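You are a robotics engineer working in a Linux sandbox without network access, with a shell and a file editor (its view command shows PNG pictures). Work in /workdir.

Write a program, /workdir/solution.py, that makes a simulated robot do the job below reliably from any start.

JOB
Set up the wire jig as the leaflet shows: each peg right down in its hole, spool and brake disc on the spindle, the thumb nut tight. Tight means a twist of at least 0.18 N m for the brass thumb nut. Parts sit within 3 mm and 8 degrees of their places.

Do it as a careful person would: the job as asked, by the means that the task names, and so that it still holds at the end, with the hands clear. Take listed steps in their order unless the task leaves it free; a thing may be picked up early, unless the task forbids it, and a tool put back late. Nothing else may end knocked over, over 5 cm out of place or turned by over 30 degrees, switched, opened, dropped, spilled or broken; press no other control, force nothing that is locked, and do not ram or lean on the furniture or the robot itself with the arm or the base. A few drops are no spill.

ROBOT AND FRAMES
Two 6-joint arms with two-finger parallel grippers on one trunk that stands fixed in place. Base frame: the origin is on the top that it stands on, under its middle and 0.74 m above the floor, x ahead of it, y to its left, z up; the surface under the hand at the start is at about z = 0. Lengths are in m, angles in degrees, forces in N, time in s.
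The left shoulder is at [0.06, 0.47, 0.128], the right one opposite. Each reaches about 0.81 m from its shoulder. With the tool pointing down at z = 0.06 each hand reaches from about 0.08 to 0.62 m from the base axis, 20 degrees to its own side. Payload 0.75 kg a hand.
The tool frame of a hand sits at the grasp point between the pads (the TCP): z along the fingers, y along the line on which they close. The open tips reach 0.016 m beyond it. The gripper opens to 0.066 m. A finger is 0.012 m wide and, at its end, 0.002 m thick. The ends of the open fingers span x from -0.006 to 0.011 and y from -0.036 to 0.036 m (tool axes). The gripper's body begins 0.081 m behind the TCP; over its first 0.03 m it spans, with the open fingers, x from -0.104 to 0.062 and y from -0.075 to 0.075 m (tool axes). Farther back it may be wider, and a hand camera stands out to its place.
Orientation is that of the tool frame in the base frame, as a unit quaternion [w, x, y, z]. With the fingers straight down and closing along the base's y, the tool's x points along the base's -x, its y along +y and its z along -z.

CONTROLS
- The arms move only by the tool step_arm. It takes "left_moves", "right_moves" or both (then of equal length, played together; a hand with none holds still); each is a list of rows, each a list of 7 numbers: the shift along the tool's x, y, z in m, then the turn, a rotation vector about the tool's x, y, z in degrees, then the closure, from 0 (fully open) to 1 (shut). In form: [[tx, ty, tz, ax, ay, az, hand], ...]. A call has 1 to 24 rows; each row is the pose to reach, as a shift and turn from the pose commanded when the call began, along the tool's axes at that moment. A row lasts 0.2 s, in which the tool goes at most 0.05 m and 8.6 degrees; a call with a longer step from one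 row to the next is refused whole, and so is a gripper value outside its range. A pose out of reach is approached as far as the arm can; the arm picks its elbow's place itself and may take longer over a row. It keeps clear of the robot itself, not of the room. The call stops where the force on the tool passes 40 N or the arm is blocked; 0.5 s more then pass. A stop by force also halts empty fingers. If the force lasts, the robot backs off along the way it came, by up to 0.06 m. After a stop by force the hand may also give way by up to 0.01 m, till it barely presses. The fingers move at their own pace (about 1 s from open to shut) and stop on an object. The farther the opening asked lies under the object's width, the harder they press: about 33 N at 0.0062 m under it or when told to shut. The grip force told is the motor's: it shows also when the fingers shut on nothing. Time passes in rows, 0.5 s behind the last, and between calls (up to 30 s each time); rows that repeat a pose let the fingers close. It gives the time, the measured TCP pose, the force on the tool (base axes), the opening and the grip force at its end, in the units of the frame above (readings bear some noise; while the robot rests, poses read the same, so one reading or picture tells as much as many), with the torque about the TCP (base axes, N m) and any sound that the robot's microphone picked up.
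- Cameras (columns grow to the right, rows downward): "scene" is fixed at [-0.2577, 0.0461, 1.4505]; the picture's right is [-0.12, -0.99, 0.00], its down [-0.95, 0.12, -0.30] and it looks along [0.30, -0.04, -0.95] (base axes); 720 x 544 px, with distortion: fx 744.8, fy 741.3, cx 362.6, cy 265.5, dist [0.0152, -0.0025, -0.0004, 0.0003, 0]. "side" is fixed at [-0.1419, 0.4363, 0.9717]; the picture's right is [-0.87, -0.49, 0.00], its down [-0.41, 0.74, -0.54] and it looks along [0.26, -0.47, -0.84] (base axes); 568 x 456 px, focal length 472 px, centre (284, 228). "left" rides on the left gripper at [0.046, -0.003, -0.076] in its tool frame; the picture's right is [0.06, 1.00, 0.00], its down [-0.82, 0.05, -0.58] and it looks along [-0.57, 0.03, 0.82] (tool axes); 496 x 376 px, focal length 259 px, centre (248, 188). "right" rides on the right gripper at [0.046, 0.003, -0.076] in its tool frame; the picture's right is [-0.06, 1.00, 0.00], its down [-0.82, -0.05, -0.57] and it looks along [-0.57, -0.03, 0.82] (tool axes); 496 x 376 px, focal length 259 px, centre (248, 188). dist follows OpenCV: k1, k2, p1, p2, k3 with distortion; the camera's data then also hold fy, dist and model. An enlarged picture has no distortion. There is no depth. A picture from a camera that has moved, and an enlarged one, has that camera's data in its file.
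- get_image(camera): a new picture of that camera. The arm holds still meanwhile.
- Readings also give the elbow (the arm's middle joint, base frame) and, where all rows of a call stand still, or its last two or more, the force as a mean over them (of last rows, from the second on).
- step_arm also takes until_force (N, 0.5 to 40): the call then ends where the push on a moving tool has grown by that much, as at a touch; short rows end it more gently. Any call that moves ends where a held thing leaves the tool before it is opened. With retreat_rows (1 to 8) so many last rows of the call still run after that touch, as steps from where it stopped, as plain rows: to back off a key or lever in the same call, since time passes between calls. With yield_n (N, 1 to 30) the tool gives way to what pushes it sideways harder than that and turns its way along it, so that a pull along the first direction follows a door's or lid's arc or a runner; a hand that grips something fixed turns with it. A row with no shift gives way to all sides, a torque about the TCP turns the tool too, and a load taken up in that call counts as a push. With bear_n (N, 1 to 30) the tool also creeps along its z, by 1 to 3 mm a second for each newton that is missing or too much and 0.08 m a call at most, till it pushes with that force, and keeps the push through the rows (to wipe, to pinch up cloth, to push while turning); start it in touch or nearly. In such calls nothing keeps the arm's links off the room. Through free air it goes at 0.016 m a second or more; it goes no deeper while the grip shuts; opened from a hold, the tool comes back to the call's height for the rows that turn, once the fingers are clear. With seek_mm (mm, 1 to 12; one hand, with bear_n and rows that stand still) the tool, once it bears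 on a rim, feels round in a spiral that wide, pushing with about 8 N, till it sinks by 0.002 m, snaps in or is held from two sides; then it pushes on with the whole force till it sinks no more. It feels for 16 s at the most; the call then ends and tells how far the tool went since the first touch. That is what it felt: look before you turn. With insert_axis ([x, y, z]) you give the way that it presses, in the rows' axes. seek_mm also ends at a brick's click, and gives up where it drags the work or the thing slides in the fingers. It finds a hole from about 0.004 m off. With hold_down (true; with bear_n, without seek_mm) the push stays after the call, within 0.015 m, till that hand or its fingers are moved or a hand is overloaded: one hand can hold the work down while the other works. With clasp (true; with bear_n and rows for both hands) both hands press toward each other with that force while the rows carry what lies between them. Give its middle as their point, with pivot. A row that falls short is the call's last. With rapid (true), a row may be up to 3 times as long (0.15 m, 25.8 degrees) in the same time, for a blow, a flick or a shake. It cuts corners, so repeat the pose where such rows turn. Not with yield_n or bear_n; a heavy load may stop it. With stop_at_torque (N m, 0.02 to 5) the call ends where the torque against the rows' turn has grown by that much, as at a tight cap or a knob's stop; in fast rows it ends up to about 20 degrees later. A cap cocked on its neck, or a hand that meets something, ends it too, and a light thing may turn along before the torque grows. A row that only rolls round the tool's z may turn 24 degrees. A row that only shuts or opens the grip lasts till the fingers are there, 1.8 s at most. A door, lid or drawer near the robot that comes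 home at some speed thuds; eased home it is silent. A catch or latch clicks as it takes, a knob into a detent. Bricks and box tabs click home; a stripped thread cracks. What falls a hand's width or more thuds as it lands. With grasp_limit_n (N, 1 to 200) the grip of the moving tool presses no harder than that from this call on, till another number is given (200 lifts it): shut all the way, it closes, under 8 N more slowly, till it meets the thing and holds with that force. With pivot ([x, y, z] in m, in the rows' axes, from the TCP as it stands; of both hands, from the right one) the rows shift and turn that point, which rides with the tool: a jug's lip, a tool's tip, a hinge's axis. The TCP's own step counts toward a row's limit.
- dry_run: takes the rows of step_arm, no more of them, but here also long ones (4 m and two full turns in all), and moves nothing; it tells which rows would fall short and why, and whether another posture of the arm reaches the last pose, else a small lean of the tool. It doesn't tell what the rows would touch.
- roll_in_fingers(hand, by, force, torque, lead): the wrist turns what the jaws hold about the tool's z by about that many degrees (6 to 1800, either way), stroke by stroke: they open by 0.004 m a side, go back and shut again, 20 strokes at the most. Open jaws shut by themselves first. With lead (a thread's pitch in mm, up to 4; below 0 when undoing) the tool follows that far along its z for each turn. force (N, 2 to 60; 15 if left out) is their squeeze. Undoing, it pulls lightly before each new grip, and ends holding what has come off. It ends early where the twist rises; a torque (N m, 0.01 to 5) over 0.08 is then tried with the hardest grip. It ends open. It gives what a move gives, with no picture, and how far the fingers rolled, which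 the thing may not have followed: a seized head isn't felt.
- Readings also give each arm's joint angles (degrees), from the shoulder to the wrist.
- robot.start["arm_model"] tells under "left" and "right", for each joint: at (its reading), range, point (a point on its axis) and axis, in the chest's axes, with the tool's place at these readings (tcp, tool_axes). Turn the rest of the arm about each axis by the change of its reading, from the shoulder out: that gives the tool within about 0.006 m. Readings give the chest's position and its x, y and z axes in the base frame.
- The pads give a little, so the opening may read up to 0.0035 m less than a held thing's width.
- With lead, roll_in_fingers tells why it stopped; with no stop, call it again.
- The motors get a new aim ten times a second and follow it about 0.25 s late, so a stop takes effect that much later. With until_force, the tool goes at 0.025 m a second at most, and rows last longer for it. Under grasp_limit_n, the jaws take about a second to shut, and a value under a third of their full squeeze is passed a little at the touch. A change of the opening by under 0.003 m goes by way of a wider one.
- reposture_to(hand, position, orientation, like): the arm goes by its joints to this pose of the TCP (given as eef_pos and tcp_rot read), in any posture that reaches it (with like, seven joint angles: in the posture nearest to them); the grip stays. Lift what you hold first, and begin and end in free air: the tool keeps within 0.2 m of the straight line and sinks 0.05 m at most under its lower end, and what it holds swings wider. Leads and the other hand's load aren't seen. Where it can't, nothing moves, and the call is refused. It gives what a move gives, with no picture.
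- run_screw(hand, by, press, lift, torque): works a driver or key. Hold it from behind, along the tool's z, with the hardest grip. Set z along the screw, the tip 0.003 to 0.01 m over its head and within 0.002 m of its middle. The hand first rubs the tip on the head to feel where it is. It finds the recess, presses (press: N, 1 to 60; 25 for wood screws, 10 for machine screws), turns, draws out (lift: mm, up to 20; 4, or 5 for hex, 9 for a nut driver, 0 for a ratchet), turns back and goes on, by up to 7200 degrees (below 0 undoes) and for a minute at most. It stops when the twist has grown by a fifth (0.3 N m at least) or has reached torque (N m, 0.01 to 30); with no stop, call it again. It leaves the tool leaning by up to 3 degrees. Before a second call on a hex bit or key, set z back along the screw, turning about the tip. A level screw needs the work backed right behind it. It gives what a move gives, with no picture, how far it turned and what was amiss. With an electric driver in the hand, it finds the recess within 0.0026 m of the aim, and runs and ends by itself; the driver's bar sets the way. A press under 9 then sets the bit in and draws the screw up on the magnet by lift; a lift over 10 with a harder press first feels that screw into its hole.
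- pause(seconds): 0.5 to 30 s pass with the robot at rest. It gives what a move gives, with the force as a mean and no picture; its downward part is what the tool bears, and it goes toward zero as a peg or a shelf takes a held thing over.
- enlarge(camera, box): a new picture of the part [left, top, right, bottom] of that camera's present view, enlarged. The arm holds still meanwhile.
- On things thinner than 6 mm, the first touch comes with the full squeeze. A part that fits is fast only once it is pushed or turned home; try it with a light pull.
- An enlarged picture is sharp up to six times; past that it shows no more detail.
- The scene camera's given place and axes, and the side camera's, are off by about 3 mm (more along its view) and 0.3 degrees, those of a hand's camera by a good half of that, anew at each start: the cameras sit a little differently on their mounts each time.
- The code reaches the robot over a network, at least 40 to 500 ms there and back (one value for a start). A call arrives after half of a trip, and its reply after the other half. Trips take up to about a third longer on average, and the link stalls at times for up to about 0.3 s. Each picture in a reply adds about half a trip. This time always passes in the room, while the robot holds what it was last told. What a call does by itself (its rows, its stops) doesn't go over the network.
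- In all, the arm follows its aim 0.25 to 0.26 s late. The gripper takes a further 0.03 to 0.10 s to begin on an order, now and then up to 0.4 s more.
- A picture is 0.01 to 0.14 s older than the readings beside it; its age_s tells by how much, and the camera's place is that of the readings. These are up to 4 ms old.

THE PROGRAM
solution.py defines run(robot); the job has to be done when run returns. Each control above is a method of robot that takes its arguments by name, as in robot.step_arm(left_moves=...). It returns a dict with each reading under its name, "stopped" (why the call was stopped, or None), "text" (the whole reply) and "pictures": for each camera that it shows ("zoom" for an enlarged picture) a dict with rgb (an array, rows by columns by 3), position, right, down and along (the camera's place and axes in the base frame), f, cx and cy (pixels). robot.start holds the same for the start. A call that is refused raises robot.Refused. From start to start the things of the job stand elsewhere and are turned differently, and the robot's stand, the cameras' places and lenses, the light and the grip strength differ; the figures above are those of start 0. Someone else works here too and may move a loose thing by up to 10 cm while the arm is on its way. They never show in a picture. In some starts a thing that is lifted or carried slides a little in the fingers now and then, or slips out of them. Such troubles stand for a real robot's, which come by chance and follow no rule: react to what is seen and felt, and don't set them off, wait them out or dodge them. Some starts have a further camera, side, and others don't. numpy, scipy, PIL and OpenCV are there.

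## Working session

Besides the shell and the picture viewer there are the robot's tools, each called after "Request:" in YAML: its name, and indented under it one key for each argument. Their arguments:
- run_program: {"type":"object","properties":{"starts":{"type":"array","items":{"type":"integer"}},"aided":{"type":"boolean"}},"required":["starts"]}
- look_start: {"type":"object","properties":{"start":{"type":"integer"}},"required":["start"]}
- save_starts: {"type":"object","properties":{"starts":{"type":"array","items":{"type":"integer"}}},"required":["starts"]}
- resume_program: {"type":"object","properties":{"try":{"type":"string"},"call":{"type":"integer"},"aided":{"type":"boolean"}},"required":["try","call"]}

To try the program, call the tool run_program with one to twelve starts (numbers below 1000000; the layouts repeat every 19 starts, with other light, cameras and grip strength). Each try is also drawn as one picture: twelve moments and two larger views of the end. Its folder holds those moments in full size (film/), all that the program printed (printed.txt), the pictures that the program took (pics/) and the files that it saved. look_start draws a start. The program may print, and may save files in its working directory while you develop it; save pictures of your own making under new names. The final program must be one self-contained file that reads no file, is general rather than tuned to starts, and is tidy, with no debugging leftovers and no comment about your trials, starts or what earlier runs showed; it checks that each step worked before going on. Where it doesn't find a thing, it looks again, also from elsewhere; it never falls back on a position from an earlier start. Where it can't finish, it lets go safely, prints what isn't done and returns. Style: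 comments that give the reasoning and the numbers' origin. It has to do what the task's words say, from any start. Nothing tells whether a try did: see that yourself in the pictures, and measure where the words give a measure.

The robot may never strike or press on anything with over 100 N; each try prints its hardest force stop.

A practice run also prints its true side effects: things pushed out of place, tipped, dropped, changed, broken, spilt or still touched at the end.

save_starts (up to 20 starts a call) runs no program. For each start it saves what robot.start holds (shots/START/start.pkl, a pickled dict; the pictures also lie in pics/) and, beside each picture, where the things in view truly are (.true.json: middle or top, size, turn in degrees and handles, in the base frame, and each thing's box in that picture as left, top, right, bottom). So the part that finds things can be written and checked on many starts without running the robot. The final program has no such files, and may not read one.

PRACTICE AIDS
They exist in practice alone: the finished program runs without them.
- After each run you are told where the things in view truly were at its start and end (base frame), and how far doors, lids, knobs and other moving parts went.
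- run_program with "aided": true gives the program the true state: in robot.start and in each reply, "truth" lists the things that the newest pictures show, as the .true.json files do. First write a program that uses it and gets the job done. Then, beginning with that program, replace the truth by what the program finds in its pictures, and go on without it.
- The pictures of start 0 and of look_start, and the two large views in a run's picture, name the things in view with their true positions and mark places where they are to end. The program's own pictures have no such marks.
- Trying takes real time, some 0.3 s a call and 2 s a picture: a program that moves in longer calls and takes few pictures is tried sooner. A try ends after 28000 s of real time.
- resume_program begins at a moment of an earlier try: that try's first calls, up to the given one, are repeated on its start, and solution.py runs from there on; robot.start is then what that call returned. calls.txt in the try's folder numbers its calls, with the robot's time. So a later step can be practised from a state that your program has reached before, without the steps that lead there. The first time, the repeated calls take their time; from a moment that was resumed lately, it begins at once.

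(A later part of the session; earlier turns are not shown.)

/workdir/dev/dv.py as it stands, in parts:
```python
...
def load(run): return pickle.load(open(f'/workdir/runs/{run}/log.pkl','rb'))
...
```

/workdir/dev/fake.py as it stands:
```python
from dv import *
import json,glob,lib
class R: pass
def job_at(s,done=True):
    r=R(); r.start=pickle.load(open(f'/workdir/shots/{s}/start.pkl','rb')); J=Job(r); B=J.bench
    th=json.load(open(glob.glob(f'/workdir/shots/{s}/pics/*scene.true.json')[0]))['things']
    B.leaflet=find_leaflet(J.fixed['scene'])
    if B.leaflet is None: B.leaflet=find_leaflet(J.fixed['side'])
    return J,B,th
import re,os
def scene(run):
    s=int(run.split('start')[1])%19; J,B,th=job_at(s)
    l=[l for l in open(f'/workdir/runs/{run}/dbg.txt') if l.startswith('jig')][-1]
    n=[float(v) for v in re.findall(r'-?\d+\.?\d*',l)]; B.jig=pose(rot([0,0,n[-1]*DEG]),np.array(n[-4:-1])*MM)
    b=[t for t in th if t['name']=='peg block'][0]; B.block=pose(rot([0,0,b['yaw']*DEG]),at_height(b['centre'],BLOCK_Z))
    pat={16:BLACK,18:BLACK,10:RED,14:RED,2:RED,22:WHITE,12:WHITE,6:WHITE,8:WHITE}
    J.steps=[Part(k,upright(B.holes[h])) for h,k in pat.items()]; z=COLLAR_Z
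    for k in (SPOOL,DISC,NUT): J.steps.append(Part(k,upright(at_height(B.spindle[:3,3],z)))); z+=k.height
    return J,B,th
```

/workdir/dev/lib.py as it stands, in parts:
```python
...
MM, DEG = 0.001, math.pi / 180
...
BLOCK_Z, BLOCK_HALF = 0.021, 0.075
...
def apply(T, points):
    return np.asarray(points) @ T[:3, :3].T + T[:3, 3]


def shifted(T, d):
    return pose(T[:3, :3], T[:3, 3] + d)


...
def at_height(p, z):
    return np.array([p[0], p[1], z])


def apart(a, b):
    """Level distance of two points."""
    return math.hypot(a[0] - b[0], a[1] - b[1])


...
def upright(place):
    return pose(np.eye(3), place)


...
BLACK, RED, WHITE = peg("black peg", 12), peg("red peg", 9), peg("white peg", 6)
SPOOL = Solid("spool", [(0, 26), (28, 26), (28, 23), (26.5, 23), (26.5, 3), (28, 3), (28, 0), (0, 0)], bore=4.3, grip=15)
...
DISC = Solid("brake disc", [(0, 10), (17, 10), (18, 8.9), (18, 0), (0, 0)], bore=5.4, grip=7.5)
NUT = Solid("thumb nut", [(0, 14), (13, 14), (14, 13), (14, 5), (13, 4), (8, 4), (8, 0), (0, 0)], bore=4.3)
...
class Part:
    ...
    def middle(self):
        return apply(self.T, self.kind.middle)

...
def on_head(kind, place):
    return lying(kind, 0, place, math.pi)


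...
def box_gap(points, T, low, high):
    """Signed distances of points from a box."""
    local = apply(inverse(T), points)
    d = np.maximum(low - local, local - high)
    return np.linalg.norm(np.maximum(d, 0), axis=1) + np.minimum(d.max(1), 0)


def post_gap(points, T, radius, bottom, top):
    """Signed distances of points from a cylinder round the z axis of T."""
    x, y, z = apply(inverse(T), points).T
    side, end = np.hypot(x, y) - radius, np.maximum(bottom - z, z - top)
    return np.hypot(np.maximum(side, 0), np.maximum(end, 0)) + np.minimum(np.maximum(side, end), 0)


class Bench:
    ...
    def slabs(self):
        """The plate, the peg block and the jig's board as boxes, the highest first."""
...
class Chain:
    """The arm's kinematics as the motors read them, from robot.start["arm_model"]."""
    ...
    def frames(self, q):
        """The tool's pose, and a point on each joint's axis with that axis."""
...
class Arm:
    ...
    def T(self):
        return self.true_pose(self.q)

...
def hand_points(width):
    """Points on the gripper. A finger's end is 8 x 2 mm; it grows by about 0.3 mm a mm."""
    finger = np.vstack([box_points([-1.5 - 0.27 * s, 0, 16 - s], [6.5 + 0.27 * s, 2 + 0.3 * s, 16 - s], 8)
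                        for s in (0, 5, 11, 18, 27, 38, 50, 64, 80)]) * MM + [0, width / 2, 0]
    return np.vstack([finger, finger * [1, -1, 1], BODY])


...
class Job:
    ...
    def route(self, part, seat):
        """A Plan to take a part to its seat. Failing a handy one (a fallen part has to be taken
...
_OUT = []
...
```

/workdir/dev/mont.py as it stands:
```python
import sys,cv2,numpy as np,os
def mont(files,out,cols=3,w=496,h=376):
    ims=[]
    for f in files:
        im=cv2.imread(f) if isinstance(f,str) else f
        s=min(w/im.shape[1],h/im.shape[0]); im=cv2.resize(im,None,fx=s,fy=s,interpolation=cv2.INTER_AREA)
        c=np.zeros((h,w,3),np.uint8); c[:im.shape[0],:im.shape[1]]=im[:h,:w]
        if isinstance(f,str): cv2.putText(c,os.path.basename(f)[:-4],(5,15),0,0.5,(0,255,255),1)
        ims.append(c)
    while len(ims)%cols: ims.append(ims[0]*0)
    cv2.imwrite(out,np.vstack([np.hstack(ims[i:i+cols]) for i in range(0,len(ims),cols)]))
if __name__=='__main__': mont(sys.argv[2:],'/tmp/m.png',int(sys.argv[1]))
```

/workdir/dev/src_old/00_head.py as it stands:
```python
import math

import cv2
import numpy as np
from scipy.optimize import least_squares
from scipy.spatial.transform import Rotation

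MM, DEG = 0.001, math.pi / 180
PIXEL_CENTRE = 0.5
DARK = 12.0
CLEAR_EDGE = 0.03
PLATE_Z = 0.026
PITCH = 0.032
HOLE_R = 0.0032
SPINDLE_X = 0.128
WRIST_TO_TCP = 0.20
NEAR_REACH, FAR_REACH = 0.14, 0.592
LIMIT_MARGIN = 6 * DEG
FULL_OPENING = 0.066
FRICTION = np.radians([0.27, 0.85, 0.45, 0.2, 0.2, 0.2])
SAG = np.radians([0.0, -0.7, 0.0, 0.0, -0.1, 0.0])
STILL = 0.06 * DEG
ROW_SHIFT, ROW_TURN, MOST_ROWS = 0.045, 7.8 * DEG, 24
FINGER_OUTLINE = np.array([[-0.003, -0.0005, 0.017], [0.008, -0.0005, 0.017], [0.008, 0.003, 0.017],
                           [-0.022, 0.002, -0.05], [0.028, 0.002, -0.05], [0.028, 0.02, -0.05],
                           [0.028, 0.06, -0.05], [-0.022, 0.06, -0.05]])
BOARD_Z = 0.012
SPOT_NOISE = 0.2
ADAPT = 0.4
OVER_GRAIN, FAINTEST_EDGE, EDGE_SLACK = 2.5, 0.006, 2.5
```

```bash
cat /tmp/o1 /tmp/o2 | cut -c1-260; cat /tmp/bash_jobs.1000/8e01558a1d29/stderr | tail
```

```text
020_start191 0 9.9 10.1 13 old only [] new only [] 
020_start192 0 9.7 9.4 14 old only [] new only [] 
020_start192 84 9.0 9.7 14 old only [] new only [] 
020_start194 0 9.7 10.0 14 old only [] new only [] 
020_start194 91 9.5 9.7 13 old only [] new only [] 
020_start198 0 8.8 8.8 13 old only ['whi0.36(243,130,1)'] new only [] 
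020_start200 0 9.6 9.5 14 old only [] new only [] 
020_start200 97 10.0 10.4 14 old only [] new only [] 
020_start201 0 9.9 10.2 14 old only [] new only [] 
020_start202 0 10.2 10.8 14 old only [] new only [] 
020_start203 0 9.7 11.5 14 old only [] new only [] 
020_start204 0 9.8 10.0 14 old only [] new only ['whi0.40(80,127,1)'] 
020_start204 51 9.9 10.7 14 old only [] new only [] 
020_start204 82 10.2 10.3 15 old only [] new only ['whi0.40(80,127,1)'] 
020_start205 0 10.0 9.8 14 old only [] new only [] 
023_start207 0 9.3 9.7 15 old only [] new only [] 
023_start207 28 9.8 9.7 15 old only [] new only [] 
023_start207 67 13.1 14.0 15 old only [] new only [] 
023_start209 0 14.4 14.6 12 old only [] new only [] 
023_start209 52 14.4 13.0 15 old only [] new only ['red0.61(109,111,0)', 'whi0.38(89,-179,0)'] 
023_start209 103 11.3 11.4 16 old only [] new only ['whi0.38(89,-179,0)', 'whi0.36(610,-547,0)'] 
023_start210 0 9.0 9.1 13 old only [] new only [] 
023_start210 48 11.0 11.1 13 old only [] new only [] 
023_start210 95 10.8 10.9 15 old only [] new only ['whi0.44(472,-579,0)'] 
025_start208 0 10.0 9.8 14 old only [] new only [] 
025_start208 42 9.7 9.9 14 old only [] new only [] 
025_start208 71 11.1 11.6 15 old only [] new only [] 
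025_start209 0 13.8 14.3 13 old only [] new only ['whi0.39(398,-494,0)'] 
025_start209 38 11.7 12.4 13 old only [] new only ['whi0.38(396,-495,0)'] 
025_start209 82 12.3 11.4 15 old only [] new only ['whi0.41(396,-495,0)', 'whi0.37(89,-179,0)'] 
025_start210 0 9.6 10.1 13 old only [] new only [] 
025_start210 34 10.3 10.9 14 old only [] new only ['whi0.38(149,564,1)'] 
025_start210 111 10.4 10.5 14 old only [] new only ['whi0.38(149,564,1)'] 
025_start214 0 10.1 10.0 13 old only [] new only [] 
025_start214 42 10.1 10.4 12 old only [] new only [] 
025_start214 64 12.2 12.7 12 old only [] new only [] 
025_start215 0 9.8 9.7 14 old only [] new only [] 
025_start215 21 10.0 10.1 14 old only [] new only [] 
025_start215 78 11.5 11.2 15 old only [] new only [] 
025_start216 0 8.7 9.3 12 old only [] new only [] 
025_start216 20 12.3 13.0 11 old only [] new only [] 
025_start216 35 12.7 12.9 12 old only [] new only [] 
023_start211 0 10.8 11.0 12 old only [] new only [] 
023_start211 48 9.9 9.3 12 old only [] new only [] 
023_start211 93 10.4 10.8 14 old only [] new only ['whi0.38(303,486,0)'] 
023_start213 0 9.1 9.2 14 old only [] new only [] 
023_start213 77 10.5 10.9 17 old only [] new only ['whi0.36(366,-174,0)'] 
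023_start213 98 10.4 11.7 16 old only [] new only [] 
```

```bash
cd /workdir/dev; cat > b9.py <<'E'
from fake import *
lib._OUT.append(open('/dev/null','w'))
NAMES={'large black peg':BLACK,'medium red peg':RED,'small white peg':WHITE,'jig wire spool':SPOOL,'brake disc':DISC,'brass thumb nut':NUT}
def show(P): return f"{P.hand.side[0]}{P.cost:.1f}/{math.atan2(-P.hold[0,2],-P.hold[2,2])/DEG:.0f}"
if sys.argv[1]=='x':
    J,B,th=scene('025_start210'); B.fitted=J.steps[:4]; seat=J.steps[4]
    part=Part(RED,on_head(RED,[.1665,.1535,0])); 
    for dy in (0,-.002,-.004):
      p=Part(RED,shifted(part.T,[0,dy,0])); print('gap',box_gap(p.middle[None],*B.slabs()[1])*1e3-9)
      for k in range(4):
        B.loose=[p]
        try: P=J.route(p,seat.T)
        except Trouble as e: print(e); break
        print(show(P),(P.put[:3,3]*1e3).round(),P.put[2,2].round(1))
        if np.allclose(P.put[:3,3],seat.T[:3,3]): break
        p=Part(RED,P.put)
    sys.exit()
for run in sys.argv[1:]:
    J,B,th=scene(run); out=[]
    B.loose=[Part(NAMES[t['name']],upright(at_height(t['centre'],BLOCK_Z if 'peg' in t['name'] else 0))) for t in th if t['name'] in NAMES]
    for st in J.steps:
        c=[p for p in B.loose if p.kind is st.kind]
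        if not c: out.append('?'); continue
        P=J.route(c[0],st.T); out.append(show(P)+('' if np.allclose(P.put[:3,3],st.T[:3,3]) else '*')); B.loose.remove(c[0]); B.fitted.append(st)
    print(run,' '.join(out),flush=True)
E
(python3 b9.py x; python3 b9.py 020_start191 020_start192 020_start193 020_start194 020_start196 020_start198 020_start200 020_start201) > /tmp/o1 2>&1 & python3 b9.py 020_start202 020_start203 020_start204 020_start205 023_start207 023_start208 023_start209 023_start214 025_start216 019_start9 019_start54 > /tmp/o2 2>&1; wait; cat /tmp/o1 /tmp/o2
```

```text
gap [2.88]
l0.4/180 [328. 300.  18.] -1.0
l2.7/140 [431. 300.   9.] 0.0
l3.1/50 [161. -20.  26.] 1.0
gap [4.75]
l0.0/180 [328. 300.  18.] -1.0
l2.7/140 [431. 300.   9.] 0.0
l3.1/50 [161. -20.  26.] 1.0
gap [6.62]
l0.0/180 [328. 300.  18.] -1.0
l2.7/140 [431. 300.   9.] 0.0
l3.1/50 [161. -20.  26.] 1.0
020_start191 l0.1/-0 l0.0/-0 l0.1/-0 l0.4/8 l0.1/-0 l0.1/-0 l0.0/-0 l0.0/-0 l0.0/-0 r0.6/-8 r0.4/-0 r0.1/-0
020_start192 l0.1/-0 l0.7/8 l0.0/-0 l0.9/16 l0.1/-0 l0.5/8 l0.0/-0 l0.0/-0 l0.4/-0 r0.1/-0 r0.4/-0 r0.1/-0
020_start193 l0.0/-0 l0.5/8 l0.0/-0 l0.7/8 l0.0/-0 l0.2/-0 l0.0/-0 l0.1/-0 l0.1/-0 r0.0/-0 r0.4/-0 r0.4/-8*
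020_start194 l0.0/-0 l0.4/8 l0.0/-0 l0.6/8 l0.0/-0 l0.1/-0 l0.0/-0 l0.1/-0 l0.0/-0 r0.0/-0 r0.4/-0 r0.0/-0
020_start196 l0.0/-0 l0.0/-0 l0.0/-0 l0.1/-0 l0.0/-0 l0.0/-0 l0.1/-0 l0.1/-0 l0.0/-0 r0.1/-0 r0.4/-0 r0.0/-0
020_start198 l0.1/-0 l0.1/-0 l0.1/-0 l0.4/-0 l0.0/-0 l0.1/-0 l0.0/-0 l0.0/-0 l0.1/-0 r0.0/-0 r0.6/-0 r0.1/-0
020_start200 l0.0/-0 l0.4/8 l0.0/-0 l0.7/8 l0.0/-0 l0.2/-0 l0.0/-0 l0.1/-0 l0.1/-0 r0.1/-0 r0.4/-0 r0.1/-0
020_start201 l0.0/-0 l0.1/-0 l0.1/-0 l0.0/-0 l0.0/-0 l0.0/-0 l0.0/-0 l0.0/-0 l0.0/-0 r0.1/-0 r0.4/-0 r0.1/-0
020_start202 l0.0/-0 l0.2/-0 l0.1/-0 l0.4/8 l0.1/-0 l0.0/-0 l0.0/-0 l0.0/-0 l0.0/-0 r0.1/-0 r0.4/-0 r0.0/-0
020_start203 l0.1/-0 l0.6/8 l0.1/-0 l0.9/16 l0.0/-0 l0.4/8 l0.0/-0 l0.0/-0 l0.3/-0 r0.1/-0 r0.4/-0 r0.1/-0
020_start204 l0.0/-0 l0.1/-0 l0.0/-0 l0.0/-0 l0.1/-0 l0.0/-0 l0.0/-0 l0.0/-0 l0.0/-0 r0.0/-0 r0.4/-0 r0.0/-0
020_start205 l0.0/-0 l0.1/-0 l0.0/-0 l0.0/-0 l0.0/-0 l0.1/-0 l0.1/-0 l0.1/-0 l0.0/-0 r0.0/-0 r0.4/-0 r0.0/-0
023_start207 l0.0/-0 l0.8/16 l0.0/-0 l0.9/16 l0.0/-0 l0.6/8 l0.1/-0 l0.0/-0 l0.5/8 r0.1/-0 r0.4/-0 r0.1/-0
023_start208 l0.0/-0 l0.4/8 l0.0/-0 l0.8/8 l0.0/-0 l0.4/-0 l0.1/-0 l0.0/-0 l0.1/-0 r0.0/-0 r0.4/-0 r0.0/-0
023_start209 l0.0/-0 l0.0/-0 l0.0/-0 l0.4/8 l0.1/-0 l0.2/-0 l0.0/-0 l0.0/-0 l0.0/-0 r0.1/-0 r0.4/-0 r0.0/-0
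023_start214 l0.1/-0 l0.7/8 l0.0/-0 l0.9/16 l0.0/-0 l0.5/8 l0.0/-0 l0.0/-0 l0.4/-0 r0.0/-0 r0.4/-0 r0.1/-0
025_start216 l0.1/-0 l0.0/-0 l0.0/-0 l0.0/-0 l0.1/-0 l0.1/-0 l0.0/-0 l0.0/-0 l0.0/-0 r0.0/-0 r0.4/-0 r0.0/-0
019_start9 l0.1/-0 l0.1/-0 l0.1/-0 l0.4/8 l0.0/-0 l0.0/-0 l0.1/-0 l0.0/-0 l0.0/-0 r0.0/-0 r0.4/-0 r0.0/-0
019_start54 l0.0/-0 l0.0/-0 l0.0/-0 l0.3/-0 l0.1/-0 l0.0/-0 l0.0/-0 l0.0/-0 l0.1/-0 r0.0/-0 r2.3/-16 r0.1/-0
```

```bash
cd /workdir/dev; grep -A4 "== thumb nut" ../runs/020_start193/dbg.txt | cut -c1-100 | head -12; grep -A4 "== brake" ../runs/019_start54/dbg.txt | cut -c1-100; cat > b10.py <<'E'
from dv import *
import glob,os
S=pickle.load(open('/workdir/shots/0/start.pkl','rb')); C={s:Chain(S,s) for s in('left','right')}
def meas(C,q,w):
    T,j,_=C.frames(q); P=apply(T,hand_points(w)); d=post_gap(P,upright(at_height(C.shoulder,0)),.1,0,.152); k=d.argmin()
    return np.array([d[k],apart(P[k],C.shoulder),P[k,2],*hand_points(w)[k]])*1e3
for d in sorted(glob.glob('/workdir/runs/0[12][9035]_*')):
    run=os.path.basename(d)
    if run[:3] not in('019','020','023','025'): continue
    M=[e for e in load(run) if e['kind']=='move' and e['q'][2]>135*DEG]
    for e in M:
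        m=meas(C[e['side']],e['q'],.04)
        if m[0]<8 and 'out of reach' not in e['r']['text']: print(run,e['r']['time'],e['tag'],m.round())
E
python3 b10.py | head -30
```

```text
== thumb nut 0 566.40
identify thumb nut [0.56 0.4 ] [ 0.05 -0.39  0.  ]
plan left thumb nut 9.00 None
plan right thumb nut 0.02 -0.00
refit 0.45 [ 0.1 -0.2  0. ]
== brake disc 0 382.50
identify brake disc [0.7] [-0.08  0.3   0.  ]
plan left brake disc 9.00 None
plan right brake disc 2.73 -16.00
refit 0.92 [ 0.29 -0.91  0.  ]
019_start54 265.6 locate [  8.  86. 160.  62.  12. -72.]
019_start54 443.9 locate [ -3.  91. 149. -30.  75. -81.]
019_start54 449.8 pick [  8. 108. 143.  62.   0. -72.]
019_start54 454.2 pick [  8. 108.  93.  62.   0. -72.]
019_start54 455.2 pick [  8. 108.  93.  62.   0. -72.]
019_start54 458.1 pick [   7.  107.  137.   62.    0. -100.]
019_start54 459.4 pick [  7. 107. 144.  62.   0. -72.]
019_start7 372.2 locate [  6.  94. 158. -15.  75. -81.]
019_start7 378.0 pick [  3. 103. 149.  62.  12. -72.]
019_start7 380.3 pick [   1.  101.  150.   62.   12. -100.]
019_start7 381.1 pick [   1.  101.  149.   62.   12. -100.]
019_start7 382.5 pick [   3.  103.  128.   62.   12. -100.]
019_start7 383.5 pick [   3.  103.  128.   62.   12. -100.]
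019_start7 385.1 pick [   3.  103.  128.   62.   12. -100.]
019_start7 386.7 pick [   2.  102.  143.   62.   12. -100.]
019_start7 387.9 pick [  3. 103. 148.  62.  12. -72.]
019_start9 428.3 locate [ -4.  90. 148.  62. -12. -72.]
019_start9 484.8 locate [  3. 103. 150.  30.  75. -81.]
020_start191 386.3 locate [  4. 101. 156.  15. -75. -81.]
020_start191 393.2 pick [ -4.  92. 148.  62.  12. -72.]
020_start191 395.7 pick [ -7.  93. 134.  62.  12. -86.]
020_start191 397.2 pick [  -7.   93.  126.   62.   12. -100.]
020_start191 398.2 pick [  -8.   92.  125.   62.   12. -100.]
020_start191 400.0 pick [  -8.   92.  126.   62.   12. -100.]
020_start191 401.6 pick [  -8.   92.  143.   62.    0. -100.]
020_start191 402.9 pick [ -5.  91. 147.  62.  12. -72.]
020_start192 403.5 locate [ -2.  98. 142.  28.  46. -64.]
020_start193 494.8 locate [ -1.  94. 151.  62. -12. -72.]
020_start193 572.5 locate [ -6.  92. 146. -30.  75. -81.]
020_start193 583.3 pick [ -8.  92. 144.  62. -12. -72.]
```

```bash
cd /workdir/dev; wc -l src/*.py; cat src/00_head.py; cat src/40_hand.py
```

```text
   46 src/00_head.py
  108 src/10_geom.py
   84 src/20_view.py
   85 src/22_solid.py
   90 src/23_edges.py
  120 src/25_jig.py
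   41 src/26_leaflet.py
  236 src/27_bench.py
  294 src/30_arm.py
  359 src/40_hand.py
  327 src/50_job.py
   15 src/60_run.py
 1805 total
import math
from collections import namedtuple
from contextlib import contextmanager

import cv2
import numpy as np
from scipy.optimize import least_squares
from scipy.spatial.transform import Rotation

MM, DEG = 0.001, math.pi / 180
PIXEL_CENTRE = 0.5
DARK = 12.0
CLEAR_EDGE = 0.03
PLATE_Z = 0.026
PITCH = 0.032
HOLE_R = 0.0032
SPINDLE_X = 0.128
WRIST_TO_TCP = 0.20
NEAR_REACH, FAR_REACH = 0.14, 0.592
LIMIT_MARGIN = 6 * DEG
FULL_OPENING = 0.066
FRICTION = np.radians([0.27, 0.53, 0.47, 0.19, 0.16, 0.28])
SAG = np.radians([0.0, -0.7, 0.0, 0.0, -0.1, 0.0])
STILL = 0.06 * DEG
ROW_SHIFT, ROW_TURN, MOST_ROWS = 0.045, 7.8 * DEG, 24
FINGER_OUTLINE = np.array([[-0.003, -0.0005, 0.017], [0.008, -0.0005, 0.017], [0.008, 0.003, 0.017],
                           [-0.022, 0.002, -0.05], [0.028, 0.002, -0.05], [0.028, 0.02, -0.05],
                           [0.028, 0.06, -0.05], [-0.022, 0.06, -0.05]])
BOARD_Z = 0.013
SPOT_NOISE = 0.2
ADAPT = 0.4
OVER_GRAIN, FAINTEST_EDGE = 2.5, 0.006
LEAFLET_SCORE = 0.45
BLOCK_Z, BLOCK_HALF = 0.021, 0.075
COLLAR_Z = 0.018
THREAD_RUN, THREAD_PITCH = 0.007, 0.00125
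AREA = np.array([[-0.10, -0.60], [0.68, 0.60]])
WORTH_A_LOOK, LIKELY, SURE = 0.36, 0.45, 0.55
PAD = np.array([0.0025, 0.0, 0.012])
HOVER = 0.05
MOST_DABS = 48
DOWN = 0.002
SEARCH_POINTS = np.array([[0.1, 0.23, 0], [0.36, 0.26, 0], [0.19, 0.0, 0], [0.1, -0.22, 0], [0.36, -0.28, 0]])
WIDE = 0.052
RUNNING_GRIP = 20
SNUG, TWISTS = 0.12, (0.26, 0.26, 0.24, 0.24, 0.22, 0.22, 0.2, 0.2)
# The gripper's body in the tool's frame, in mm: the fingers' rail, the box opposite the
# camera, and the camera. Together they make up the extent that the robot's data give.
BODY = np.vstack([box_points([-30, -75, -111], [30, 75, -81], 16),
                  box_points([-112, -25, -143], [-64, 25, -95], 16),
                  box_points([36, -12, -100], [62, 12, -72], 14)]) * MM
LEANS = [sign * lean * DEG for lean in (0, 8, 16, 24, 32, 40, 45, 50, 90, 130, 140, 180) for sign in (1, -1)][1:-1]
DETOURS = [(0, 0), (0.03, 0), (0.03, 0.04), (0.07, 0.03), (0.07, 0.1), (0.14, 0.08), (0.1, 0.2), (0.14, -0.08)]


# `taken` and `put` are the part's poses at both ends, turned about its axis to suit the hand.
Plan = namedtuple("Plan", "cost hand hold taken put")


def hand_points(width):
    """Points on the gripper. A finger's end is 8 x 2 mm; it grows by about 0.3 mm a mm."""
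    finger = np.vstack([box_points([-1.5 - 0.27 * s, 0, 16 - s], [6.5 + 0.27 * s, 2 + 0.3 * s, 16 - s], 8)
                        for s in (0, 5, 11, 18, 27, 38, 50, 64, 80)]) * MM + [0, width / 2, 0]
    return np.vstack([finger, finger * [1, -1, 1], BODY])


def hold_of(kind, lean):
    """A part's pose in the tool's frame when the fingers lean that much from its axis. The nut
    is held on the axis of the wrist, which is to turn it."""
    R, pad = fingers_down(0, lean), PAD * [kind is not NUT, 1, 1]
    return inverse(pose(R, kind.grip * UP - R @ pad))


def opening_for(kind, spare):
    return min(FULL_OPENING, 2 * (kind.radius + spare))


class Hand(Arm):
    """An arm that knows the bench: it finds its way round things, and picks and fits parts."""

    def __init__(self, robot, side, bench):
        super().__init__(robot, side)
        self.bench, self.held = bench, None     # the held Part's pose is in the tool's frame
        self.doubted = np.zeros(3)

    # ---- finding ways

    def bearing(self, point):
        d = point - self.chain.shoulder
        return math.atan2(d[1], d[0])

    def room(self, q, width, load=True, but=()):
        """The least clearance of hand, load and forearm, beyond an allowance for errors that
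        grows from 1 mm at the fingertips to 7 mm at the body."""
        T, joints, _ = self.chain.frames(q + self.joint_errors(q))
        points = hand_points(width)
        if self.held is not None and load:
            points = np.vstack([points, self.held.kind.corners(self.held.T, 0)])
        links = np.vstack([np.linspace(joints[2], joints[4], 7), np.linspace(joints[4], joints[5], 3)])
        need = np.r_[0.6 * MM + 0.06 * np.linalg.norm(points - PAD, axis=1), [0.045] * len(links)]
        # The robot itself halts a hand that comes within 95 mm of the axis of the arm's drum.
        drum = post_gap(apply(T, points), upright(at_height(self.chain.shoulder, 0)), 0.1, 0, 0.152)
        points = np.vstack([apply(T, points), links]) + self.errors[12:15]
        return min((np.minimum(self.bench.gaps(points, but), points[:, 2]) - need).min(), drum.min())

    def travel(self, goal):
        """Swing to a pose in free air, by the first detour (up, and in towards the shoulder)
        that leaves 15 mm of room, or as much as its ends have."""
        ends, width = (self.q, self.joints_for(goal)), max(self.width, (1 - self.closure) * FULL_OPENING)
        if ends[1] is None:
            raise Trouble("the arm doesn't reach there")
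        enough = min(0.015, *(self.room(q, width) - 2 * MM for q in ends))
        best, most = None, min(0, enough - 3 * MM)
        for rise, inward in DETOURS:
            stops = [self.joints_for(shifted(T, rise * UP - inward * heading(self.bearing(T[:3, 3]))), q)
                     for T, q in zip((self.T, goal), ends)]
            if stops[0] is None or stops[1] is None:
                continue
            stops, path = [ends[0], *stops, ends[1]] if rise else ends, []
            for a, b in zip(stops, stops[1:]):
                A, B = self.chain.forward(a), self.chain.forward(b)
                n = math.ceil(max(np.linalg.norm(A[:3, 3] - B[:3, 3]) / 0.03, np.abs(b - a).max() / (6 * DEG)) + 0.5)
                path += list(np.linspace(a, b, n + 1)[1:])
            room = min(self.room(q, width) for q in path)
            if room > most:
                best, most = path, room
            if room > enough:
                break
        if best is None:
            raise Trouble("there is no free way")
        self.follow(best)

    def park(self):
        """Draw back to beside the table's middle, out of the scene camera's way."""
        goal = pose(fingers_down(0), at_height(self.chain.shoulder + [0.18, 0, 0], 0.24))
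        if np.abs(self.T - goal).max() > 0.03:
            self.travel(goal)

    def face(self, point, distance, turn=0.0, lean=0.0, room=0.015):
        """Bring the camera to look at a point, turned and leaning about as asked; False if it can't."""
        for less, more in [(1, 0), (1, 12), (0.5, 0), (0.5, 15), (1, -15), (0, 15), (0, 30), (0, -25)]:
            for aside in (0, 40, -40, 90, -90):
                R = fingers_down(self.bearing(point) + less * turn + aside * DEG, lean + more * DEG)
                goal = pose(R, point - R @ (distance * self.camera[:3, 2] + self.camera[:3, 3]))
                q = self.joints_for(goal)
                if q is not None and self.room(q, FULL_OPENING) > room:
                    self.travel(goal)
                    return True
        return False

    def best_turn(self, place, hold, width, bound, but=()):
        """(cost, pose) for the best turn, about its own axis, of a part at the pose `place` that
        the hand has in `hold`; the pose is None if none costs under `bound`. Upright fingers, a
        straight wrist, room round the hand and an arm that isn't stretched out are cheap."""
        options, best = [], None
        for k in range(24):
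            T = place @ spin(k * 15 * DEG)
            tool = T @ inverse(hold)
            tilt = angle_between(tool[:3, 2], -UP)
            if tilt < 52 * DEG and abs(tool[2, 1]) < 0.1:
                twist = wrap(math.atan2(tool[1, 1], tool[0, 1]) - math.pi / 2 - self.bearing(tool[:3, 3]))
                options.append((tilt / (40 * DEG) + abs(twist) / math.pi, T, tool))
        for cost, T, tool in sorted(options, key=lambda option: option[0]):
            q = self.joints_for(tool) if cost < bound else None
            if q is None or self.joints_for(shifted(tool, HOVER * UP)) is None:
                continue
            room = self.room(q, width, load=False, but=but)
            stretch = np.linalg.norm(tool[:3, 3] - WRIST_TO_TCP * tool[:3, 2] - self.chain.shoulder)
            cost += 0.5 * max(0, 1 - room / (2 * MM)) + max(0, stretch - 0.565) / 0.04 + max(0, 1 - q[4] / (35 * DEG))
            if room > 0 and cost < bound:
                bound, best = cost, T
        return bound, best

    def plan(self, part, target):
        """The cheapest Plan to take a part to a target pose in one grip, or None."""
        kind, best, bound = part.kind, None, 9.0
        # Fingers that take a fallen part askew need 2 mm more to clear the ground.
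        start, end = (shifted(T, 2 * MM * (not stands(T)) * UP) for T in (part.T, target))
        for lean in [0] if kind is NUT and target[2, 3] > PLATE_Z else LEANS:
            hold = hold_of(kind, lean)
            first, taken = self.best_turn(start, hold, opening_for(kind, 8 * MM), bound, [part])
            if taken is not None:
                first += 0.4 * (stands(end) and lean > 35 * DEG)    # the camera would hardly see the hole
                second, put = self.best_turn(end, hold, opening_for(kind, 5 * MM), bound - first, [part])
                if put is not None:
                    bound = first + second
                    best = Plan(bound, self, hold, taken, pose(put[:3, :3], target[:3, 3]))
        dbg('plan', self.side, kind.name, bound, None if best is None else math.atan2(-best.hold[0, 2], -best.hold[2, 2]) / DEG)  # DBG
        return best

    # ---- seeing

    def sight(self, doubt=3 * MM):
        """Look, and learn the arm's errors from the plate's holes. Gives the view, or None."""
        view = self.look()
        found = camera_from_holes(view, self.bench.holes, doubt)
        if found is None:
            dbg('sight none')  # DBG
            return None
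        before = view.T  # DBG
        self.learn(*found[:2])
        view.T = self.T @ self.camera
        tip = inverse(self.camera) @ [0, 0, .03, 1]; dbg('sight', found[2], ((found[0] - before) @ tip)[:3] * 1e3, ((found[0] - view.T) @ tip)[:3] * 1e3)  # DBG
        return view

    def calibrate(self):
        """See the plate from five sides; the first look may be 25 mm off."""
        middle, doubt, seen = self.bench.jig[:3, 3], 0.025, 0
        for distance, turn, lean in [(0.26, 0, -15), (0.2, 50, 0), (0.2, -50, 15), (0.22, 0, 20), (0.18, 0, -20),
                                     (0.24, 25, 0), (0.24, -25, 0)]:
            if seen < 5 and self.face(middle, distance, turn * DEG, lean * DEG, room=0.01 + doubt):
                if self.sight(doubt) is not None:
                    doubt, seen = 6 * MM, seen + 1
        if seen < 3:
            raise Trouble(f"the {self.side} hand's camera doesn't find the plate")

    def close_up(self, kind, T, margin, masked=True):
        """The edges in a picture enlarged round a part, blurred by 0.25 mm against the grain."""
        view = self.look(self.frame(self.blank).box_round(kind.corners(T, margin)))
        view.hidden *= masked
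        LOG[-1].update(part=kind.name, guess=T.copy(), masked=masked)  # DBG
        return Edges(view, np.clip(0.25 * MM * view.f[0] / np.linalg.norm(T[:3, 3] - view.eye), 1.2, 2.2))

    def find_hold(self):
        """See how the part sits in the fingers; it can slide along them and turn between them."""
        kind = self.held.kind
        edges = self.close_up(kind, self.T @ self.held.T, 6 * MM, masked=False)
        score, T = edges.fit(kind, self.T @ self.held.T, [8 * MM, MM, 6 * MM, 0, 20 * DEG, 0], self.T[:3, :3])
        new = inverse(self.T) @ T; dbg('hold', score, (apply(new, kind.tip) - apply(self.held.T, kind.tip)) * 1e3, math.atan2(-new[0, 2], -new[2, 2]) / DEG, self.width * 1e3)  # DBG
        if score > WORTH_A_LOOK:
            self.held.T = inverse(self.T) @ T

    def height_over(self, step):
        """How far above its seat the part shows, or None if it isn't there."""
        edges = self.close_up(step.kind, step.T, 0.012)
        down = edges.fit(step.kind.head, step.T, [0.8 * MM, 0.8 * MM, MM, 0, 0, 0])
        up = edges.fit(step.kind.head, shifted(step.T, 6 * MM * UP), [0.8 * MM, 0.8 * MM, 5 * MM, 0, 0, 0])
        dbg('seated', step.kind.name, down[0], (down[1] - step.T)[:3, 3] * 1e3, up[0], (up[1] - step.T)[:3, 3] * 1e3, coloured_like(edges.view, step.kind, down[1]), self.reply['time'])  # DBG
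        score, T = up if up[0] > down[0] + 0.05 else down
        return T[2, 3] - step.T[2, 3] if score > WORTH_A_LOOK and coloured_like(edges.view, step.kind, T) else None

    # ---- handling

    def holds(self, kind):
        """The pads give, so the opening reads up to 3.5 mm under the part's width."""
        return self.closure > 0.9 and -4.5 * MM < self.width - 2 * kind.radius < MM

    def check_grip(self):
        if not self.holds(self.held.kind):
            raise Trouble(f"the {self.held.kind.name} has slipped")

    def grasp(self, part, hold, taken):
        """Shut the fingers on a part, as planned for it at the pose `taken`."""
        kind, goal = part.kind, taken @ inverse(hold)
        self.closure = 1 - opening_for(kind, 8 * MM) / FULL_OPENING
        self.travel(shifted(goal, HOVER * UP))
        self.slide(shifted(goal, 0.022 * UP))
        seen = refit(self.close_up(kind, part.T, 0.012), kind, part.T, 4 * MM)
        dbg('refit', seen.score, (seen.middle - part.middle) * 1e3)  # DBG
        if seen.score > WORTH_A_LOOK:
            goal = shifted(goal, seen.middle - part.middle)
        elif apart(part.middle, self.doubted) > 3 * MM:     # a second time there, the light is to blame
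            self.doubted = part.middle
            raise Trouble(f"the {kind.name} is no longer where it was")
        self.settle(shifted(goal, 0.022 * UP), PAD, 1.5 * MM)
        self.slide(goal, step=5 * MM, until_force=18)
        self.settle(goal, PAD, MM)
        dbg('at grasp', self.miss(goal, PAD) * 1e3)  # DBG
        if np.linalg.norm(self.miss(goal, PAD)) > 4 * MM:
            raise Trouble(f"the fingers don't get round the {kind.name}")
        self.relax()
        self.grip(0, grasp_limit_n=200)
        if not self.holds(kind):
            raise Trouble(f"the fingers didn't shut on the {kind.name}")
        self.held = Part(kind, hold.copy())
        self.held.T[[0, 2], 3] += (self.T[:3, :3].T @ self.miss(goal, PAD))[[0, 2]]

    def rise(self, height=HOVER):
        """Straight up, at first slowly, for a pin to leave its hole or the fingers a part."""
        here = self.T
        self.slide(shifted(here, 0.016 * UP), step=4 * MM, free=False)
        self.slide(shifted(here, height * UP))

    def release(self):
        self.relax()
        self.grip(self.width + 0.012)
        self.held = None
        self.rise()

    def tool_for(self, T, rise=0.0):
        """The tool's pose that puts the held part at the pose T, or that much above it."""
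        return shifted(T, rise * UP) @ inverse(self.held.T)

    def offset(self, T):
        """How far the held part's lower end is from where the pose T has it."""
        return -self.miss(self.tool_for(T), apply(self.held.T, self.held.kind.tip))

    def set_down(self, T):
        """Put the held part on the table at the pose T."""
        self.travel(self.tool_for(T, 0.03))
        self.find_hold()
        self.slide(self.tool_for(T, -MM), step=4 * MM, free=False)

    def thread(self, seat, depth):
        """Bring the held part to the mouth of its hole, or the spindle's end, `depth` above its
        seat, and down. A move lands about 0.6 mm off by chance and the chamfers catch 0.8 mm,
        so the part is dabbed down till it sinks; each miss makes the hole less likely there."""
        spots, bias = box_points([-5, -5, 0], [5, 5, 0], 0.25) * MM, np.zeros(3)
        r = np.linalg.norm(spots, axis=1)
        belief = np.exp(-0.5 * (r / (0.6 * MM)) ** 2) + 0.03 * np.exp(-0.5 * (r / (2 * MM)) ** 2)
        self.travel(self.tool_for(seat, depth + 0.025))
        for dab in range(MOST_DABS):
            if dab % 5 == 0:
                seat = self.line_up(seat, depth)
            aim = spots[cv2.GaussianBlur(belief.reshape(41, 41), (0, 0), 2.5).argmax()]
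            self.slide(shifted(self.tool_for(seat, depth + 6 * MM), aim - bias), step=5 * MM)
            for press in (6, 9, 12):    # the joints' friction can hold the hand some mm above its aim
                self.slide(shifted(self.tool_for(seat, depth - press * MM), aim - bias), step=3 * MM, free=False)
                self.check_grip()
                sunk = depth - self.offset(seat)[2]
                dbg('dab', dab, aim[:2] * 1e3, (self.offset(seat) - depth * UP) * 1e3, self.reply[self.side + '_contact_force'])  # DBG
                if sunk > 3.5 * MM or self.reply[self.side + "_contact_force"][2] > (7 if sunk < 1.5 * MM else 12):
                    break
            landed = at_height(self.offset(seat), 0)
            if sunk > 3.5 * MM and self.push_home(shifted(seat, landed)):
                return seat
            bias += 0.25 * (landed - aim)
            belief *= 1 - 0.8 / (1 + np.exp((np.linalg.norm(spots - landed, axis=1) - 0.7 * MM) / (0.2 * MM)))
        raise Trouble(f"the {self.held.kind.name} doesn't go in")

    def line_up(self, seat, depth):
        """Just over the mouth, look at the plate and at the part in the fingers. Gives the seat,
        turned anew if the part has so shifted that the hand would touch something."""
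        self.slide(self.tool_for(seat, depth + 0.014))
        self.check_grip()
        self.sight()
        self.find_hold()
        kind, width = self.held.kind, opening_for(self.held.kind, 5 * MM)
        q = self.joints_for(self.tool_for(seat))
        if q is None or self.room(q, width, load=False) < -1.5 * MM:
            _, seat = self.best_turn(seat, self.held.T, width, 9.0)
            if seat is None:
                raise Trouble(f"the {kind.name} has shifted too far in the fingers")
            self.travel(self.tool_for(seat, depth + 0.025))
        return seat

    def push_home(self, seat):
        """Lower a part that has entered till it rests; True if it is then seen to be down."""
        for press in (3, 6, 9):
            self.slide(self.tool_for(seat, -press * MM), step=4 * MM, free=False)
            dbg('push', self.offset(seat) * 1e3, self.reply[self.side + '_contact_force'])  # DBG
            self.check_grip()
            if self.offset(seat)[2] < 1.5 * MM:
                break
        self.find_hold()
        return self.offset(seat)[2] < 3 * MM

    def wrist_range(self, step):
        """How far the wrist can turn that way with open fingers."""
        q = self.q.copy()
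        while abs(q[5] + step) < 160 * DEG and self.room(np.r_[q[:5], q[5] + step], WIDE, load=False) > 0:
            q[5] += step
        return q[5]

    def regrip(self, place, angle, force):
        """Let the nut go, turn the wrist to that reading and take the nut anew. Fingers that
        slip round it walk off to one side, so they are centred each time."""
        def centred():
            return pose(fingers_down(math.atan2(self.T[1, 1], self.T[0, 1]) - math.pi / 2),
                        place + (NUT.grip + PAD[2]) * UP)

        self.relax()
        self.grip(WIDE)
        self.settle(centred(), PAD, 3 * MM)
        self.roll(angle)
        goal = centred()
        self.settle(goal, PAD, 0.8 * MM, tries=5)
        self.relax()
        self.grip(0, grasp_limit_n=force)
        dbg('stroke', force, place[2] * 1e3, self.miss(goal, PAD) * 1e3, self.width * 1e3, angle / DEG)  # DBG
        if not self.holds(NUT):
            raise Trouble("the fingers didn't shut on the thumb nut")

    def screw_down(self, seat):
        """Run the nut, which is held on the spindle, down in strokes of the wrist, and tighten it."""
        low, high = self.wrist_range(-5 * DEG), self.wrist_range(5 * DEG)
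        run = THREAD_PITCH * max(high - low, 1) / (2 * math.pi)
        left = np.clip(self.offset(seat)[2], 0, THREAD_RUN)
        self.held = None
        self.grip(0, grasp_limit_n=RUNNING_GRIP)
        for _ in range(math.ceil(2.5 * THREAD_RUN / run)):
            if self.resisted(high, SNUG):
                break
            self.regrip(seat[:3, 3] + left * UP, low, RUNNING_GRIP)
            self.slide(shifted(self.T, -1.5 * MM * UP), free=False)     # a thread takes only if pressed
            left = max(0, left - run)
        dbg('snug', self.q[5] / DEG, self.width * 1e3, self.miss(upright(seat[:3, 3]), 0 * UP) * 1e3)  # DBG
        for k, twist in enumerate(TWISTS):
            self.regrip(seat[:3, 3], (low + high) / 2 + (k - 5) * 11 * DEG, 200)
            start = self.q[5]  # DBG
            if self.resisted(self.q[5] + 18 * DEG, twist):
                dbg('tight', k, twist, (self.q[5] - start) / DEG, self.width * 1e3, self.reply[self.side + '_ft_torque'][2])  # DBG
                return
            dbg('not tight', k, twist, self.width * 1e3, self.reply[self.side + '_ft_torque'][2])  # DBG
        raise Trouble("the thumb nut doesn't come tight")
```

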